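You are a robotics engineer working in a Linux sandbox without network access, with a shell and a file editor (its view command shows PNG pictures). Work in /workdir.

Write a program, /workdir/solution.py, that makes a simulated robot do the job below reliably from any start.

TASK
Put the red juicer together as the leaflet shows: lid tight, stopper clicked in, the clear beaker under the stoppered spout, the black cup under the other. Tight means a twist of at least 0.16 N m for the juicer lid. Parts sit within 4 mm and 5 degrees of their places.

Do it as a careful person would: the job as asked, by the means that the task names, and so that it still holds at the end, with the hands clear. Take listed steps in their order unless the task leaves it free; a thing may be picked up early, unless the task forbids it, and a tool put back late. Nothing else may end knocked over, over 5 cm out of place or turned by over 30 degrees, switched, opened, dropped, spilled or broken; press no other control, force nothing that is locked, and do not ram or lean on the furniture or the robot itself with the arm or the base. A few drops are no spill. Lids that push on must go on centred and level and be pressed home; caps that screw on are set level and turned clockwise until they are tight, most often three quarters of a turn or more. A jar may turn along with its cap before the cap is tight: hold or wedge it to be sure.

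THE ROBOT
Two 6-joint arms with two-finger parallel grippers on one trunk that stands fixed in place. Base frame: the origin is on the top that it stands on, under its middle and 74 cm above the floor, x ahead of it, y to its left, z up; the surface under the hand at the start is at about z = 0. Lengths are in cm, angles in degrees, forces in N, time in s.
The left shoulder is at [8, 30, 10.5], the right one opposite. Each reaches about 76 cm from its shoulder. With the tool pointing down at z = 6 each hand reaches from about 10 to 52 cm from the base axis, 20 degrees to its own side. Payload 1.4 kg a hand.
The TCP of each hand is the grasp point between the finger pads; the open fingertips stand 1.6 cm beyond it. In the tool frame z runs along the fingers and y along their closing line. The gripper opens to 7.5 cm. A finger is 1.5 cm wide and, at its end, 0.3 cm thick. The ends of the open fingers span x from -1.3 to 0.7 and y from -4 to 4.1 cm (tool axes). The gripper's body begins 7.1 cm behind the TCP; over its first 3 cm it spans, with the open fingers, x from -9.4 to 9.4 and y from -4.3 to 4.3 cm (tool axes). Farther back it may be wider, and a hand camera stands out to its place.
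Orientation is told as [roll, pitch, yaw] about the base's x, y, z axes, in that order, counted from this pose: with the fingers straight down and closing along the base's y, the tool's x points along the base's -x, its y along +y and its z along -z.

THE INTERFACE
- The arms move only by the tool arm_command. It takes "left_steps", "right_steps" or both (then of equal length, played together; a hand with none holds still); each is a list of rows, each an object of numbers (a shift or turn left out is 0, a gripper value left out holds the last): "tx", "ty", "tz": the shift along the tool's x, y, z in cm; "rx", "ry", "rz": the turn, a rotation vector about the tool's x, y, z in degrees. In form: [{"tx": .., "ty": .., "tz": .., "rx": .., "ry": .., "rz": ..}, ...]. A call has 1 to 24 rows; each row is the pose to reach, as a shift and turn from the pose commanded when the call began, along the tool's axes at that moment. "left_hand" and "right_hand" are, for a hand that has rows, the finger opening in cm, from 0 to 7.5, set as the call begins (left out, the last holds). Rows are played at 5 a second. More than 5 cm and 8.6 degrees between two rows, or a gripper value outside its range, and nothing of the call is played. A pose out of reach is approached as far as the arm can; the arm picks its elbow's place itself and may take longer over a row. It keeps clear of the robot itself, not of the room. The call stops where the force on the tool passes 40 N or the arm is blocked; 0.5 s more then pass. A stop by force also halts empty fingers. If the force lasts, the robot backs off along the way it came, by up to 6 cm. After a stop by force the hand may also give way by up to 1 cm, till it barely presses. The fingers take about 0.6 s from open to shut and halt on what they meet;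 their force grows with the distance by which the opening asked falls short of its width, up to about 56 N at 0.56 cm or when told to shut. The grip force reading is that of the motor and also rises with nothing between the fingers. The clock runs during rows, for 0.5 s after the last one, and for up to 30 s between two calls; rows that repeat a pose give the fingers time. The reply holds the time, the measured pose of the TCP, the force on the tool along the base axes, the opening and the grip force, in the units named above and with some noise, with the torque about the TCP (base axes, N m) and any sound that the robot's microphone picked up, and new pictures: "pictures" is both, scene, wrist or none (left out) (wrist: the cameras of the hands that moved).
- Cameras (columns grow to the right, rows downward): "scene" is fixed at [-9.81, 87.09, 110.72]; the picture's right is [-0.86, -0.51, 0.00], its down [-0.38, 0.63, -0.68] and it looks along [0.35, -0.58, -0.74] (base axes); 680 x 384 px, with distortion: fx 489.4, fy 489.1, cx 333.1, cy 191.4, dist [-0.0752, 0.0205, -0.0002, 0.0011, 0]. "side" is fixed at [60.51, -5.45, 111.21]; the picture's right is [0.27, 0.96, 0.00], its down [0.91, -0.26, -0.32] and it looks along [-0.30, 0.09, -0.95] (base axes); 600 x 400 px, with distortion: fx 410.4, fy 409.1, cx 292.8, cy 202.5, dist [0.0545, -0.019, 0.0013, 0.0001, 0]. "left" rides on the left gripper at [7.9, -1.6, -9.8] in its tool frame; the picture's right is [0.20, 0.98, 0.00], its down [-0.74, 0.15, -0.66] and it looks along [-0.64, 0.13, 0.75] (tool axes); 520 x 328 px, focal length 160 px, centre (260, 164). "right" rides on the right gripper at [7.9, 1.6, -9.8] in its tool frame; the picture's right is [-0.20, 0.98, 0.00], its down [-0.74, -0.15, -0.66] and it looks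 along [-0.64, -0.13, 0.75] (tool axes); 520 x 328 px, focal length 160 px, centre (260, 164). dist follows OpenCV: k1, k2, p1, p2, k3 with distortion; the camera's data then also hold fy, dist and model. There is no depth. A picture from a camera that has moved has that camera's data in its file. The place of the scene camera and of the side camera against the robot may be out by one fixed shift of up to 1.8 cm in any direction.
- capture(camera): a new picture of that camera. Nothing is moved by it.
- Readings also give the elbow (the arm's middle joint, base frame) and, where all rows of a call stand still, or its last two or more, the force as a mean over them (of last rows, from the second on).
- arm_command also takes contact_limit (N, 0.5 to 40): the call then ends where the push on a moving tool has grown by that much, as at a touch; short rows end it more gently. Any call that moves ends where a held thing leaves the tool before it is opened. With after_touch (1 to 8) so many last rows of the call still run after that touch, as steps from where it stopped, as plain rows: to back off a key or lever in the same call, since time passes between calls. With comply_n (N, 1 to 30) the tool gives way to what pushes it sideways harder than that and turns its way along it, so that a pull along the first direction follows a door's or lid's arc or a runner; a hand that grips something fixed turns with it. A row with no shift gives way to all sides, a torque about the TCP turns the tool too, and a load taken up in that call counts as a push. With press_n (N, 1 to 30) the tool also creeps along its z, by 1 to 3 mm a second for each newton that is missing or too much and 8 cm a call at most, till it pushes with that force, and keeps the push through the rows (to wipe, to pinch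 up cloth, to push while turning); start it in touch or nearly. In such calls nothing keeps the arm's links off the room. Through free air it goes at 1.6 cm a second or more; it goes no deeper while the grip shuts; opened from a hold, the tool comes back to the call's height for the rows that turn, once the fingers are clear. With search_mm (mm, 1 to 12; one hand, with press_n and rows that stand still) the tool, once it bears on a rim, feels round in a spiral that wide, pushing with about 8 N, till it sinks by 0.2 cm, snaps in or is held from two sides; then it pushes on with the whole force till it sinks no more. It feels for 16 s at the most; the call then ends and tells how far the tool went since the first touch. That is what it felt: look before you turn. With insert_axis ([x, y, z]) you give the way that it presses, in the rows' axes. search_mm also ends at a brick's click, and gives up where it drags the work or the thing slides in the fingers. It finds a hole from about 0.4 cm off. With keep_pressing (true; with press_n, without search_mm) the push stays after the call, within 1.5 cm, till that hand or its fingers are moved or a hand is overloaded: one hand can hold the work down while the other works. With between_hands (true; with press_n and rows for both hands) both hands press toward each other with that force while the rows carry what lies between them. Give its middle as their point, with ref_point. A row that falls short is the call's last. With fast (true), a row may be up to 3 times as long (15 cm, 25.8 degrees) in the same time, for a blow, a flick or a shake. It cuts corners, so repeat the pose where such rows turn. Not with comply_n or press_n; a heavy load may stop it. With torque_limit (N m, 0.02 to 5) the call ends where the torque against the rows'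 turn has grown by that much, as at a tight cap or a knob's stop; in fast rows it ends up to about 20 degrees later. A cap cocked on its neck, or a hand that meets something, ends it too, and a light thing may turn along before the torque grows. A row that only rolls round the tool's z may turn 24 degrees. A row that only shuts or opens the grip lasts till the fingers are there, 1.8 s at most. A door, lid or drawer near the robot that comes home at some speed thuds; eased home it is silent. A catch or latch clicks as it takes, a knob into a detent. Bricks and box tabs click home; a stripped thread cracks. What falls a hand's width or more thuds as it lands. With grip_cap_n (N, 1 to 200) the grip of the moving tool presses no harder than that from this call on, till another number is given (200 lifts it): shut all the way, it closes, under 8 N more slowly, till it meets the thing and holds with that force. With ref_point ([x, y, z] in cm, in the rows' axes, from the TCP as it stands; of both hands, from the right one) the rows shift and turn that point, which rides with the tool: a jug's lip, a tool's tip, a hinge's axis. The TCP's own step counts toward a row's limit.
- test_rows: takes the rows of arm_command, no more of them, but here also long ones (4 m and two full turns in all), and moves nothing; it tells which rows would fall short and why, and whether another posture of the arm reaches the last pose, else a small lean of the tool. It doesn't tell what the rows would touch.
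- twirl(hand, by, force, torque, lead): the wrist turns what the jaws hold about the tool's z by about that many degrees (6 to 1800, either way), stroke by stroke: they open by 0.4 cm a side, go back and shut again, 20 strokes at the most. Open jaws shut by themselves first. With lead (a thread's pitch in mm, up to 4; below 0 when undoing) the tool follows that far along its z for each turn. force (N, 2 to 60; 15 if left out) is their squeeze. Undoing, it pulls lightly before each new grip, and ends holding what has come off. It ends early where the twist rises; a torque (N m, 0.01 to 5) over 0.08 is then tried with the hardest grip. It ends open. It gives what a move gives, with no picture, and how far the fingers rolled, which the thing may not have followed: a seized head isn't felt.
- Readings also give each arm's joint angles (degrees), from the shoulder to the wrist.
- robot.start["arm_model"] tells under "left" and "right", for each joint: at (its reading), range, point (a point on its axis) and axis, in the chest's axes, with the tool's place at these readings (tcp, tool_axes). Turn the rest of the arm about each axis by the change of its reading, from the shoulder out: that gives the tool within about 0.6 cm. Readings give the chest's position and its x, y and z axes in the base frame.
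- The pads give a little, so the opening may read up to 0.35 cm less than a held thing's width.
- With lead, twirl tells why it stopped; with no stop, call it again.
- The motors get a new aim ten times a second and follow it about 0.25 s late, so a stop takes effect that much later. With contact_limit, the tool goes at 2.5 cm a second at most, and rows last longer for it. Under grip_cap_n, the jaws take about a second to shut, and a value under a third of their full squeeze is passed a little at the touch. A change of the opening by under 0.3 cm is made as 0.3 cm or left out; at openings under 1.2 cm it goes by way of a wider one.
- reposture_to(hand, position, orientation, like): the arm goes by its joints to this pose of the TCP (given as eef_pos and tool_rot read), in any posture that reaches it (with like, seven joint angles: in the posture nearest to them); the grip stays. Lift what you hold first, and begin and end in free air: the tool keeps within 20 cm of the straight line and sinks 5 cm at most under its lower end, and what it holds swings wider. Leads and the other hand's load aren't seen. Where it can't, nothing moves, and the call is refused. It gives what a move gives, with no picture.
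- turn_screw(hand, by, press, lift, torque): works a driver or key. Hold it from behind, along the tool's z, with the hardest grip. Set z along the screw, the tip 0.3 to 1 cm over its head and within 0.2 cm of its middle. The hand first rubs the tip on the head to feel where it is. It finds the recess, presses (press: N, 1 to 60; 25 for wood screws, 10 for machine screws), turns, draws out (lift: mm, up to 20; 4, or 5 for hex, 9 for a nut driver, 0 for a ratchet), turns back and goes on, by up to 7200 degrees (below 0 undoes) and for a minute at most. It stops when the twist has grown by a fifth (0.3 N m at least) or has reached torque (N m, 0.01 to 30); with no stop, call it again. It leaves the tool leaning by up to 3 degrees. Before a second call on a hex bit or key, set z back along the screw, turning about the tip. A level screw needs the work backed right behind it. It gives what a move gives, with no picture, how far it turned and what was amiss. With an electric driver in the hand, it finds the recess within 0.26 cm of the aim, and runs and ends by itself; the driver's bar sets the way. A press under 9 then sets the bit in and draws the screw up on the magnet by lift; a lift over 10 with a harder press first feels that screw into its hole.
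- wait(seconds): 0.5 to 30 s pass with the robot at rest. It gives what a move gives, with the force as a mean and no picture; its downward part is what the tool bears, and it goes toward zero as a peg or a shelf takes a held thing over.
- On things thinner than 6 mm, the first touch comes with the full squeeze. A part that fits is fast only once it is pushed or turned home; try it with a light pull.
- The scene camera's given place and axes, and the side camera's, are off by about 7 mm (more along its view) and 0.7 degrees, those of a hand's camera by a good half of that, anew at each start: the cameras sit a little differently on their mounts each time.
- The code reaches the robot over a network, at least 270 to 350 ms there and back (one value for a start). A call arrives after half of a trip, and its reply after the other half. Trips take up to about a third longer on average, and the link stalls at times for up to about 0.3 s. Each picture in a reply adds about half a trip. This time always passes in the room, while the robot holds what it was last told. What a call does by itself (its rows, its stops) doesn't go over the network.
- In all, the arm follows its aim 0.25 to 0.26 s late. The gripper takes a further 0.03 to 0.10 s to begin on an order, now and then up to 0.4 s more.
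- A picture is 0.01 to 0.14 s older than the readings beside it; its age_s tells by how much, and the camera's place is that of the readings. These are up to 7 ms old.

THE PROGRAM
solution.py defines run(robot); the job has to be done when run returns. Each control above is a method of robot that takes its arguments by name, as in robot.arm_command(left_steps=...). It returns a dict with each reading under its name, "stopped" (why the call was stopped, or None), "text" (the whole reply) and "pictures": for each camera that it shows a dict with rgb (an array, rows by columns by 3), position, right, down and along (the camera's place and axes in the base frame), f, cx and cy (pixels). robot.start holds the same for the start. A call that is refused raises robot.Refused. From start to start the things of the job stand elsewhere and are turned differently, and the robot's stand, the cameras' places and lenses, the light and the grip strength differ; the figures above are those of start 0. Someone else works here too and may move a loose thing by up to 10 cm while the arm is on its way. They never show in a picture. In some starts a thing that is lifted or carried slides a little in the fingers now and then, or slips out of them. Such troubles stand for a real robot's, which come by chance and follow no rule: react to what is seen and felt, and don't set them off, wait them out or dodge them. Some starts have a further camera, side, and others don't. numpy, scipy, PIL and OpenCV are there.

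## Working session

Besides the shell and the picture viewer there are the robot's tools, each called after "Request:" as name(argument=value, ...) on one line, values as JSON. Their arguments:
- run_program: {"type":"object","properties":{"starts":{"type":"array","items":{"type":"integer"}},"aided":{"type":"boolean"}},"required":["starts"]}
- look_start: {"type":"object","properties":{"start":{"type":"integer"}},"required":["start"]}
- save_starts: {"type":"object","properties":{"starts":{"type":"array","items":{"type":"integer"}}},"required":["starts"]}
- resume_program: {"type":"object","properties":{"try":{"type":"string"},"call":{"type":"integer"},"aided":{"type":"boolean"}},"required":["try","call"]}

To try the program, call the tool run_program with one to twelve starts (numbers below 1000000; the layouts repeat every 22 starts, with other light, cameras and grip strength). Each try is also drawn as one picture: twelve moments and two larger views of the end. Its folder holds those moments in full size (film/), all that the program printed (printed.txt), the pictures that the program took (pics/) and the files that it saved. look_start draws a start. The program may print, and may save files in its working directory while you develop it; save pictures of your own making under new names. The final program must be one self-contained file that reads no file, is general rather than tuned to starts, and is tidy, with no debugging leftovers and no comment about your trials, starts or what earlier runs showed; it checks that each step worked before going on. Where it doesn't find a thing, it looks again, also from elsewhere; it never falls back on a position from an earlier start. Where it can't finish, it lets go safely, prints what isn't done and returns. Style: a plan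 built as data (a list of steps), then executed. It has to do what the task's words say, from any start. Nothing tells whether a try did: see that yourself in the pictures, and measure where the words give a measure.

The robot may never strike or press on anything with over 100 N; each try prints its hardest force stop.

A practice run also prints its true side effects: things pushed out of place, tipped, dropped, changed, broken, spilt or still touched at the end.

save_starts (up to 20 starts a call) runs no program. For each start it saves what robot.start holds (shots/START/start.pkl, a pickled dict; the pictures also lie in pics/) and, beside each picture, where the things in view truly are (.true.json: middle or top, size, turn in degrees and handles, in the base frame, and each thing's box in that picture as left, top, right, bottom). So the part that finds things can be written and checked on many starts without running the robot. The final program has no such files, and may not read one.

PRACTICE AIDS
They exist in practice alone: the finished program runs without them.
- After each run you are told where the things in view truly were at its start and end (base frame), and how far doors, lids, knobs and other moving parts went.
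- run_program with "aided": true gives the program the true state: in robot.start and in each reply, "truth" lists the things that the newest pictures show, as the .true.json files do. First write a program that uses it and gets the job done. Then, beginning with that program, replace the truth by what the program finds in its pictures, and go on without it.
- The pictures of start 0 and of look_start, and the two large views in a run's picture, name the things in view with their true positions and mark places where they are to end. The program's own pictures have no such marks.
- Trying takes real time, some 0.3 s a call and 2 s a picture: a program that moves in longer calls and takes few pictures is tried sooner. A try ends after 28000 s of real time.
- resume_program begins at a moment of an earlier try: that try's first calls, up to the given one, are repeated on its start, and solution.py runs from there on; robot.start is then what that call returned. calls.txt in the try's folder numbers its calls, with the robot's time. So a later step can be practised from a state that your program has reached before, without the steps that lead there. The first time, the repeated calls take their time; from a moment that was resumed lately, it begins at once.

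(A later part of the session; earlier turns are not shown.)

View /workdir/view/a.png

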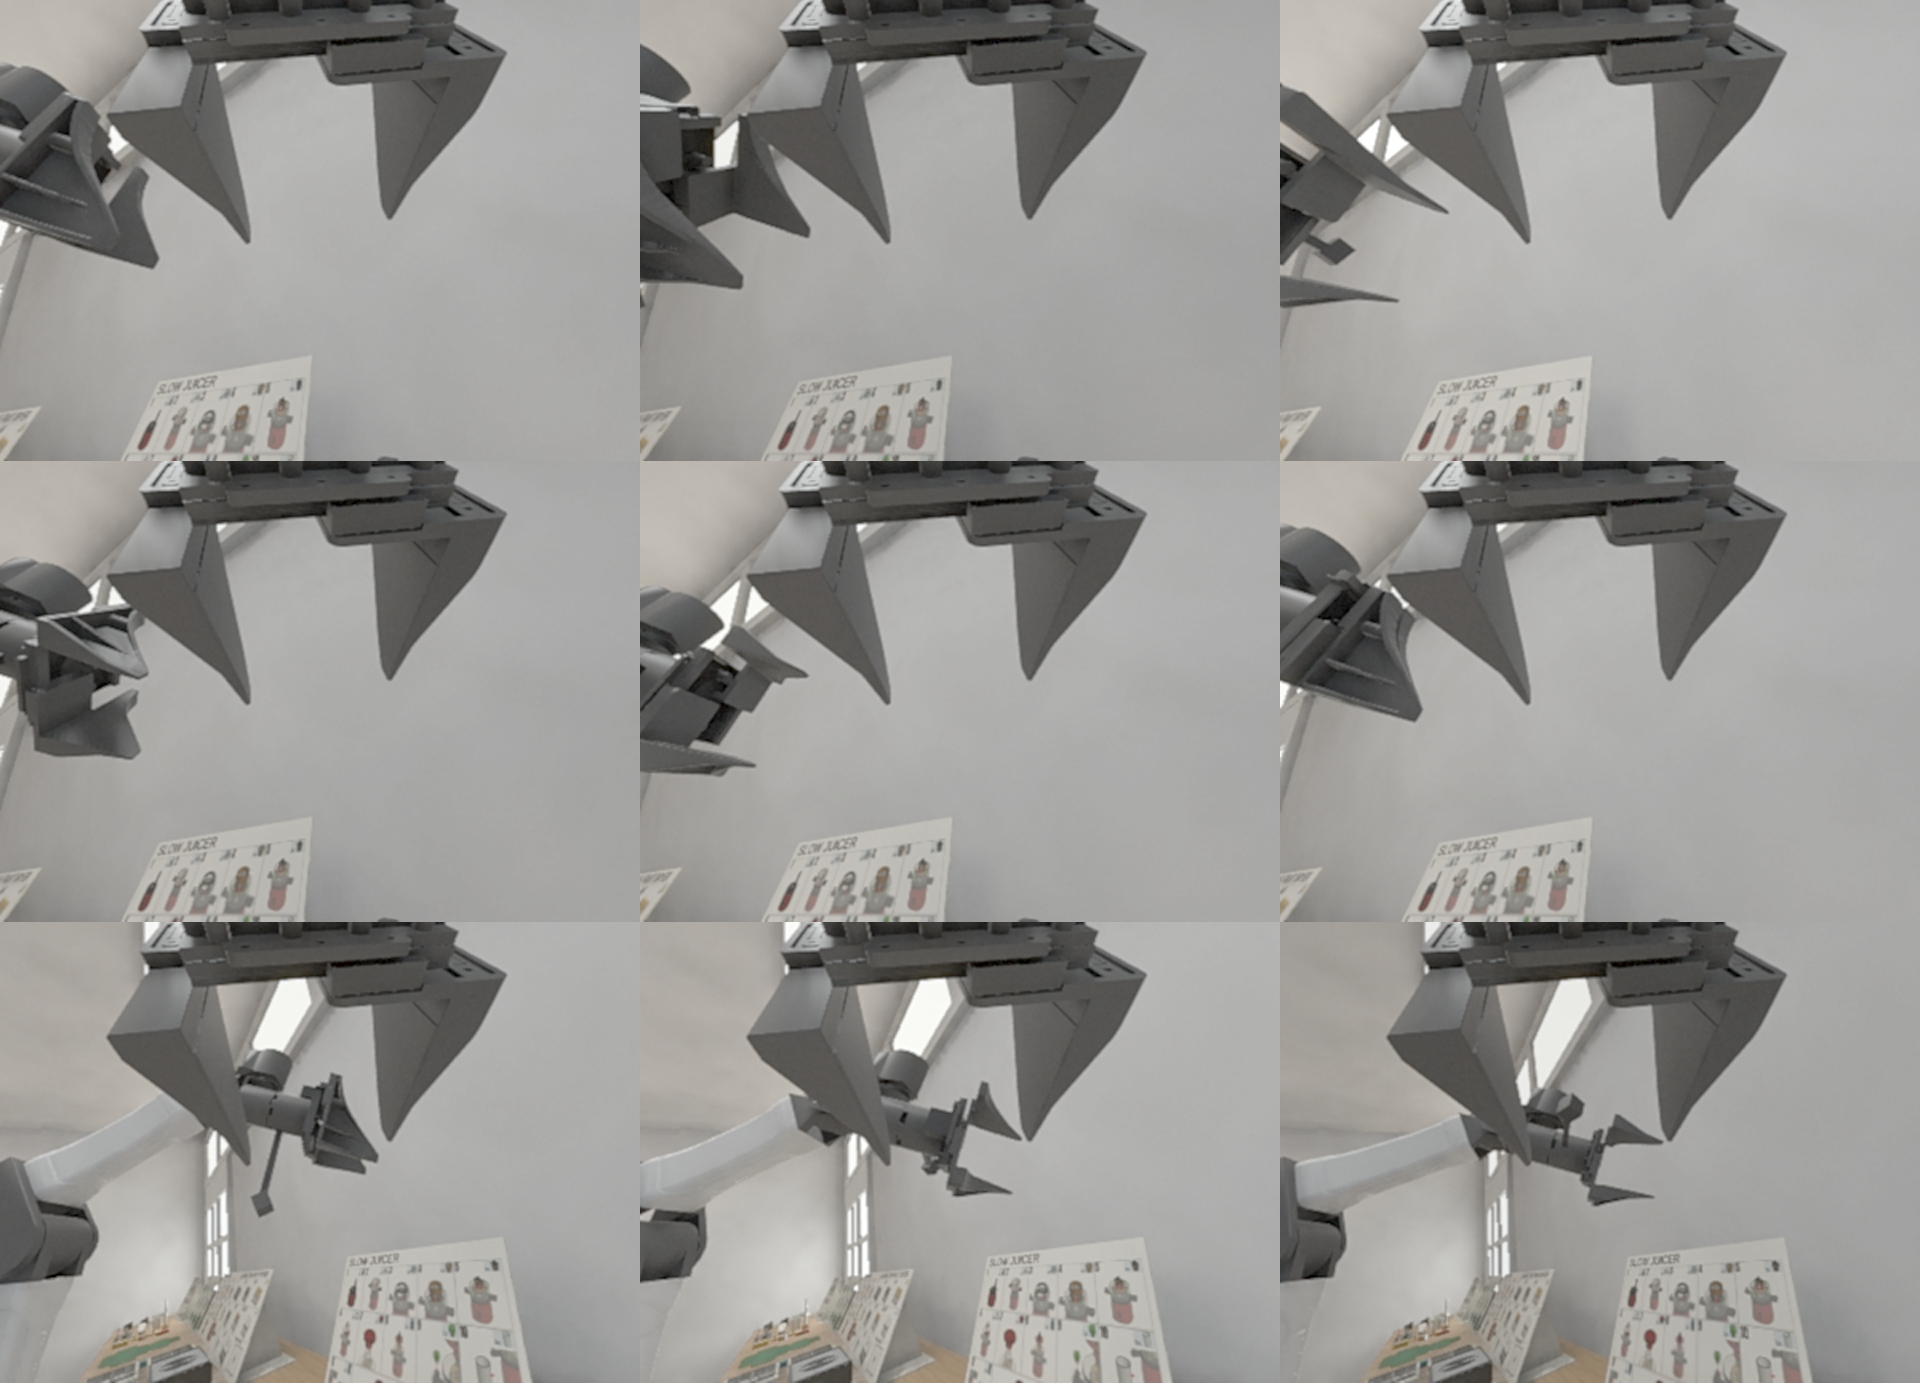

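```bash
cd /workdir; ls; ls tools src runs; wc -l tools/*.py src/*.py
```

```text
pics
runs
shots
solution.py
src
start0
tools
view
runs:
002_start1
004_start0
005_start4
006_start0
006_start8
007_start0

src:
geometry.py

tools:
__pycache__
ba.py
common.py
crop.py
err.py
err2.py
err3.py
fit0.py
g2.py
kin.py
models0.py
mont.py
p.json
pm.py
rz.py
sheet.py
t1.py
t2.py
t3.py
tab.py
xlib.py
zoom.py
   62 tools/ba.py
    9 tools/common.py
    7 tools/crop.py
   20 tools/err.py
   26 tools/err2.py
   28 tools/err3.py
  122 tools/fit0.py
    4 tools/g2.py
   35 tools/kin.py
   27 tools/models0.py
   14 tools/mont.py
   38 tools/pm.py
   38 tools/rz.py
   13 tools/sheet.py
   19 tools/t1.py
   13 tools/t2.py
   21 tools/t3.py
   10 tools/tab.py
   79 tools/xlib.py
   30 tools/zoom.py
  166 src/geometry.py
  781 total
```

```bash
cd /workdir; cat src/geometry.py; cat tools/kin.py tools/xlib.py tools/common.py
```

```text
import numpy as np
from scipy.spatial import ConvexHull
from scipy.spatial.transform import Rotation
# --- cut ---

# ----------------------------------------------------------------------------------------
# Poses and solids.  Lengths are in cm; a pose is a 4 x 4 matrix.
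# ----------------------------------------------------------------------------------------

UP = np.array([0.0, 0.0, 1.0])
TOOL_DOWN = np.diag([-1.0, 1.0, -1.0])


def rotation(vector):
    """The matrix of a rotation vector in radians."""
    return Rotation.from_rotvec(vector).as_matrix()


def turn_of(matrix):
    """The rotation vector, in radians, of a rotation matrix or pose."""
    return Rotation.from_matrix(matrix[..., :3, :3]).as_rotvec()


def about_z(degrees):
    return rotation(UP * np.radians(degrees))


def pose(position=(0, 0, 0), axes=np.eye(3)):
    result = np.eye(4)
    result[:3, :3], result[:3, 3] = axes, position
    return result


def standing(x, y, z=0.0, yaw=0.0):
    return pose((x, y, z), about_z(yaw))


def inverse(frame):
    return pose(-frame[:3, :3].T @ frame[:3, 3], frame[:3, :3].T)


def apply(frame, points):
    return np.asarray(points) @ frame[:3, :3].T + frame[:3, 3]


def nudged(frame, twist):
    """The pose shifted by twist[:3] and turned about its origin by twist[3:], in world axes."""
    return pose(frame[:3, 3] + twist[:3], rotation(twist[3:]) @ frame[:3, :3])


def twist_between(start, end):
    return np.r_[end[:3, 3] - start[:3, 3], turn_of(end[:3, :3] @ start[:3, :3].T)]


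def shifted(frame, shift):
    return pose(frame[:3, 3] + shift, frame[:3, :3])


def yaw_of(frame):
    return np.degrees(np.arctan2(frame[1, 0] - frame[0, 1], frame[0, 0] + frame[1, 1]))


def tilt_of(frame):
    return np.degrees(np.arccos(np.clip(frame[2, 2], -1, 1)))


def wrapped(degrees, period=360):
    return (degrees + period / 2) % period - period / 2


def unit(vectors):
    return vectors / np.maximum(np.linalg.norm(vectors, axis=-1, keepdims=True), 1e-9)


def along_lines(starts, ends, spacing):
    """Points spread over line segments, and the direction of the segment at each."""
    counts = np.round(np.linalg.norm(ends - starts, axis=1) / spacing + 0.25).astype(int)
    line = np.repeat(np.arange(len(counts)), counts)
    share = (np.arange(len(line)) - (np.cumsum(counts) - counts)[line] + 0.5) / counts[line]
    spans = (ends - starts)[line]
    return starts[line] + share[:, None] * spans, unit(spans)


class Lathe:
    """A surface of revolution about the z axis of a frame, from (radius, height) pairs."""

    def __init__(self, paint, *profile, frame=np.eye(4), exact=True):
        self.paint, self.frame, self.exact = paint, frame, exact
        self.profile = np.array(profile, float)
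        self.r0, self.z0 = self.profile[:-1].T
        self.dr, self.dz = np.diff(self.profile, axis=0).T
        self.dz = np.where(np.abs(self.dz) < 1e-3, 1e-3, self.dz)
        self.slope = self.dr / self.dz
        turns = np.radians(np.arange(0, 360, 15))
        self.corners = apply(frame, [(r * np.cos(a), r * np.sin(a), z) for r, z in profile for a in turns])

    def hits(self, eye, rays):
        """Distances along the rays to each crossing, one column for each possible one."""
        eye, rays = apply(inverse(self.frame), eye), rays @ self.frame[:3, :3]
        radius, growth = self.r0 + self.slope * (eye[2] - self.z0), rays[:, 2:] * self.slope
        a = (rays[:, :2] ** 2).sum(1, keepdims=True) - growth ** 2
        b = (rays[:, :2] @ eye[:2])[:, None] - radius * growth
        with np.errstate(invalid="ignore", divide="ignore"):
            root = np.sqrt(b * b - a * (eye[:2] @ eye[:2] - radius ** 2))
            reach = np.stack([(-b - root) / a, (-b + root) / a], axis=1)
            share = (eye[2] + reach * rays[:, 2, None, None] - self.z0) / self.dz
            reach = np.where((share >= 0) & (share <= 1) & (reach > 0), reach, np.inf)
        return reach.reshape(len(rays), 2 * len(self.dz))

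    def outline(self, eye, spacing):
        """Points and tangents of the rims, and of the flanks as seen from the eye."""
        eye = apply(inverse(self.frame), eye)
        points, tangents = [], []
        for radius, height in np.unique(self.profile[self.profile[:, 0] > 0], axis=0):
            count = max(8, int(2 * np.pi * radius / spacing))
            turns = (np.arange(count) + 0.5) * 2 * np.pi / count
            cos, sin = np.cos(turns), np.sin(turns)
            points.append(np.c_[radius * cos, radius * sin, np.full(count, height)])
            tangents.append(np.c_[-sin, cos, np.zeros(count)])
        cosine = (self.r0 + self.slope * (eye[2] - self.z0)) / max(np.hypot(*eye[:2]), 1e-6)
        seen = np.abs(cosine) < 1
        for side in (-1, 1):
            turns = np.arctan2(eye[1], eye[0]) + side * np.arccos(cosine[seen])
            ends = [np.c_[r * np.cos(turns), r * np.sin(turns), z]
                    for r, z in (self.profile[:-1][seen].T, self.profile[1:][seen].T)]
            flank = along_lines(*ends, spacing)
            points.append(flank[0])
            tangents.append(flank[1])
        return apply(self.frame, np.vstack(points)), np.vstack(tangents) @ self.frame[:3, :3].T


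class Hull:
    """The convex hull of some points."""

    def __init__(self, paint, corners, exact=True):
        self.paint, self.corners, self.exact = paint, np.array(corners, float), exact
        hull = ConvexHull(self.corners)
        self.facets, self.planes = hull.equations, np.unique(hull.equations.round(7), axis=0)
        self.edges = np.array([(facet, other, *np.delete(hull.simplices[facet], k))
                               for facet, others in enumerate(hull.neighbors)
                               for k, other in enumerate(others) if facet < other])

    def hits(self, eye, rays):
        rate = rays @ self.planes[:, :3].T
        reach = -(self.planes[:, :3] @ eye + self.planes[:, 3]) / np.where(rate == 0, 1e-12, rate)
        enter = np.where(rate < 0, reach, -np.inf).max(1)
        leave = np.where(rate >= 0, reach, np.inf).min(1)
        return np.where((enter < leave) & (enter > 0), enter, np.inf)[:, None]

    def outline(self, eye, spacing):
        facing = self.facets[:, :3] @ eye + self.facets[:, 3] > 0
        edges = self.edges[facing[self.edges[:, 0]] != facing[self.edges[:, 1]]]
        return along_lines(self.corners[edges[:, 2]], self.corners[edges[:, 3]], spacing)


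def box(paint, xs, ys, zs, yaw=0, exact=True):
    corners = np.array([(x, y, z) for x in xs for y in ys for z in zs], float)
    return Hull(paint, corners @ about_z(yaw).T, exact)


def rounded_prism(paint, power, *profile):
    """A solid whose sections are superellipses, from (half width, height) pairs."""
    turns = np.radians(np.arange(0, 360, 10))
    ring = np.c_[np.cos(turns), np.sin(turns)]
    ring /= ((np.abs(ring) ** power).sum(1) ** (1 / power))[:, None]
    return Hull(paint, [(*(half * point), z) for half, z in profile for point in ring])
import numpy as np
from scipy.spatial.transform import Rotation as Rot
R_DOWN=np.diag([-1.,1.,-1.])
def pose(p,R):
    T=np.eye(4);T[:3,:3]=R;T[:3,3]=p;return T
def rotv(v): return Rot.from_rotvec(v).as_matrix()
def rpy(r): return Rot.from_euler('xyz',r,degrees=True).as_matrix()@R_DOWN
class Kin:
    def __init__(s,m,chest):
        k=[0,1,3,4,5,6]
        s.q0=np.array(m['at'])[k]; s.lim=np.array(m['range'])[k]
        s.pt=np.array(m['point'])[k]+chest; s.ax=np.array(m['axis'])[k]; s.ax/=np.linalg.norm(s.ax,axis=1)[:,None]
        u,_,v=np.linalg.svd(np.array(m['tool_axes']).T)
        s.T0=pose(np.array(m['tcp'])+chest,u@v)
    def fk(s,q,jac=False):
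        T=np.eye(4);P=[];A=[]
        for i in range(6):
            P.append(T[:3,:3]@s.pt[i]+T[:3,3]);A.append(T[:3,:3]@s.ax[i])
            R=rotv(s.ax[i]*np.radians(q[i]-s.q0[i]))
            T=T@pose(s.pt[i]-R@s.pt[i],R)
        T=T@s.T0
        if not jac: return T
        P=np.array(P);A=np.array(A)
        return T,np.vstack([np.cross(A,T[:3,3]-P).T,A.T]),P
    def ik(s,T,q=None,n=60):
        q=s.q0.copy() if q is None else np.array(q,float)
        W=np.array([1,1,1,20,20,20.])
        for i in range(n):
            F,J,_=s.fk(q,True)
            e=np.r_[T[:3,3]-F[:3,3],Rot.from_matrix(T[:3,:3]@F[:3,:3].T).as_rotvec()]*W
            if np.linalg.norm(e)<1e-3: break
            J=J*W[:,None]
            d=np.degrees(np.linalg.solve(J.T@J+0.3*np.eye(6),J.T@e))
            q=np.clip(q+d*min(1,25/np.abs(d).max()),s.lim[:,0],s.lim[:,1])
        return q,np.linalg.norm(e)
import pickle, numpy as np
from kin import *
np.set_printoptions(precision=2,suppress=True,linewidth=160)
class Arm:
    def __init__(s,bot,h):
        s.bot=bot;s.h=h;st=bot.robot.start
        s.K=Kin(MODEL[h],np.array([0,-0.02,10.5])); s.cmd=s.meas()
    def meas(s):
        r=s.bot.last; return pose(r[s.h+'_eef_pos'],rpy(r[s.h+'_tool_rot']))
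    def q(s): return np.array(s.bot.last[s.h+'_joint angles'])[[0,1,3,4,5,6]]
    def rows(s,Ts):
        out=[]
        for T in Ts:
            D=np.linalg.inv(s.cmd)@T; r=np.degrees(Rot.from_matrix(D[:3,:3]).as_rotvec())
            out.append(dict(tx=float(D[0,3]),ty=float(D[1,3]),tz=float(D[2,3]),rx=float(r[0]),ry=float(r[1]),rz=float(r[2])))
        return out
    def play(s,Ts,hand=None,**kw):
        for i in range(0,len(Ts),24):
            part=Ts[i:i+24]; a={s.h+'_steps':s.rows(part)}
            if hand is not None: a[s.h+'_hand']=float(hand)
            r=s.bot.call('arm_command',**a,**kw); s.cmd=part[-1]
            if r['stopped']:
                print('STOP',r['stopped']); s.cmd=s.meas(); break
        return r
    def line(s,T,step=3.5,ang=7,hold=0,**kw):
        A=s.cmd; rv=Rot.from_matrix(T[:3,:3]@A[:3,:3].T).as_rotvec(); d=T[:3,3]-A[:3,3]
        n=max(1,int(np.ceil(max(np.linalg.norm(d)/step,np.degrees(np.linalg.norm(rv))/ang))))
        return s.play([pose(A[:3,3]+d*t,rotv(rv*t)@A[:3,:3]) for t in np.arange(1,n+1)/n]+[T]*hold,**kw)
    def joint(s,T,**kw):
        q0,_=s.K.ik(s.cmd,s.q()); q1,e=s.K.ik(T,q0)
        if e>0.05: print('IK fail',e,q1); return None
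        n=1
        while True:
            Ts=[s.K.fk(q0+(q1-q0)*t) for t in np.arange(0,n+1)/n]
            if all(np.linalg.norm(a[:3,3]-b[:3,3])<4.4 and Rot.from_matrix(a[:3,:3].T@b[:3,:3]).magnitude()<np.radians(8) for a,b in zip(Ts,Ts[1:])): break
            n+=1
        return s.play(Ts[1:],**kw)
MODEL=pickle.load(open('/workdir/shots/0/start.pkl','rb'))['arm_model']
class Bot:
    def __init__(s,robot):
        s.robot=robot;s.last=robot.start;s.log=[];s.left=Arm(s,'left');s.right=Arm(s,'right')
    def call(s,name,**kw):
        r=getattr(s.robot,name)(**kw)
        if 'left_eef_pos' in r: s.last=r
        s.log.append((name,kw,r,s.left.cmd.copy(),s.right.cmd.copy()))
        return r
    def shot(s,cam): return s.call('capture',camera=cam)
    def dump(s,name='log.pkl'): pickle.dump(s.log,open(name,'wb'))
def tool(p,az,tilt,roll=0):
    return pose(p,rotv([0,0,np.radians(az)])@rpy([0,-tilt,0])@rotv([0,0,np.radians(roll)]))
CAM={'left':np.array([7.86,-1.62,-9.87]),'right':np.array([7.86,1.62,-9.85])}
def spheres(A,q):
    T,_,P=A.K.fk(q,True)
    S=[(0,4,0,2),(0,-4,0,2),(-2,4,-4,3),(-2,-4,-4,3),(-4.4,0,-9,6),(-4.4,0,-15,5),(2,0,-11,2),(*CAM[A.h],2.5)]
    S=np.array(S,float); S[:,:3]=S[:,:3]@T[:3,:3].T+T[:3,3]
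    E=[np.r_[P[2]+(P[3]-P[2])*t,5] for t in np.linspace(0,1,5)]+[np.r_[P[4],5]]
    return np.vstack([S,E])
def clearance(A,q,truth):
    S=spheres(A,q); m=(S[:,2]-S[:,3]).min()
    for t in truth:
        if t['name']=='leaflet': continue
        d=np.hypot(*(S[:,:2]-t['centre'][:2]).T)-max(t['size'][:2])/2
        m=min(m,(np.hypot(np.maximum(d,0),np.maximum(S[:,2]-t['foot_top_z'][1],0))-S[:,3]).min())
    m=min(m,(np.hypot(S[:,0]+1,S[:,1])-S[:,3]-8).min())
    m=min(m,(np.minimum(52+S[:,2]*0.45,66)-S[:,0]-S[:,3]).min())
    return m
def path_ok(A,q0,q1,truth,m=0.8):
    return all(clearance(A,q0+(q1-q0)*t,truth)>m for t in np.linspace(0.05,1,20))
def goq(A,q1,**kw):
    q0,_=A.K.ik(A.cmd,A.q()); n=1
    while True:
        Ts=[A.K.fk(q0+(q1-q0)*t) for t in np.arange(0,n+1)/n]
        if all(np.linalg.norm(a[:3,3]-b[:3,3])<4.4 and Rot.from_matrix(a[:3,:3].T@b[:3,:3]).magnitude()<np.radians(8) for a,b in zip(Ts,Ts[1:])): break
        n+=1+n//6
    r=A.play(Ts[1:]+Ts[-1:]*2,**kw)
    x=[(k,v) for k,v in r.items() if 'out of reach' in k]
    if x: print(x); A.cmd=A.meas()
    return r
def home(A,az): return np.array([az*(-1 if A.h=='left' else 1),0,95,45,90,0.])
import pickle, json, os, glob, numpy as np, cv2
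def load(s):
    d=pickle.load(open(f'/workdir/shots/{s}/start.pkl','rb'))
    T={}
    for f in glob.glob(f'/workdir/shots/{s}/pics/*.true.json'):
        for t in json.load(open(f))['things']: T[t['name']]=t
    return d,T
def starts(): return sorted(int(x) for x in os.listdir('/workdir/shots'))
def save(name,rgb): cv2.imwrite('/workdir/view/'+name,cv2.cvtColor(np.ascontiguousarray(rgb),cv2.COLOR_RGB2BGR))
```

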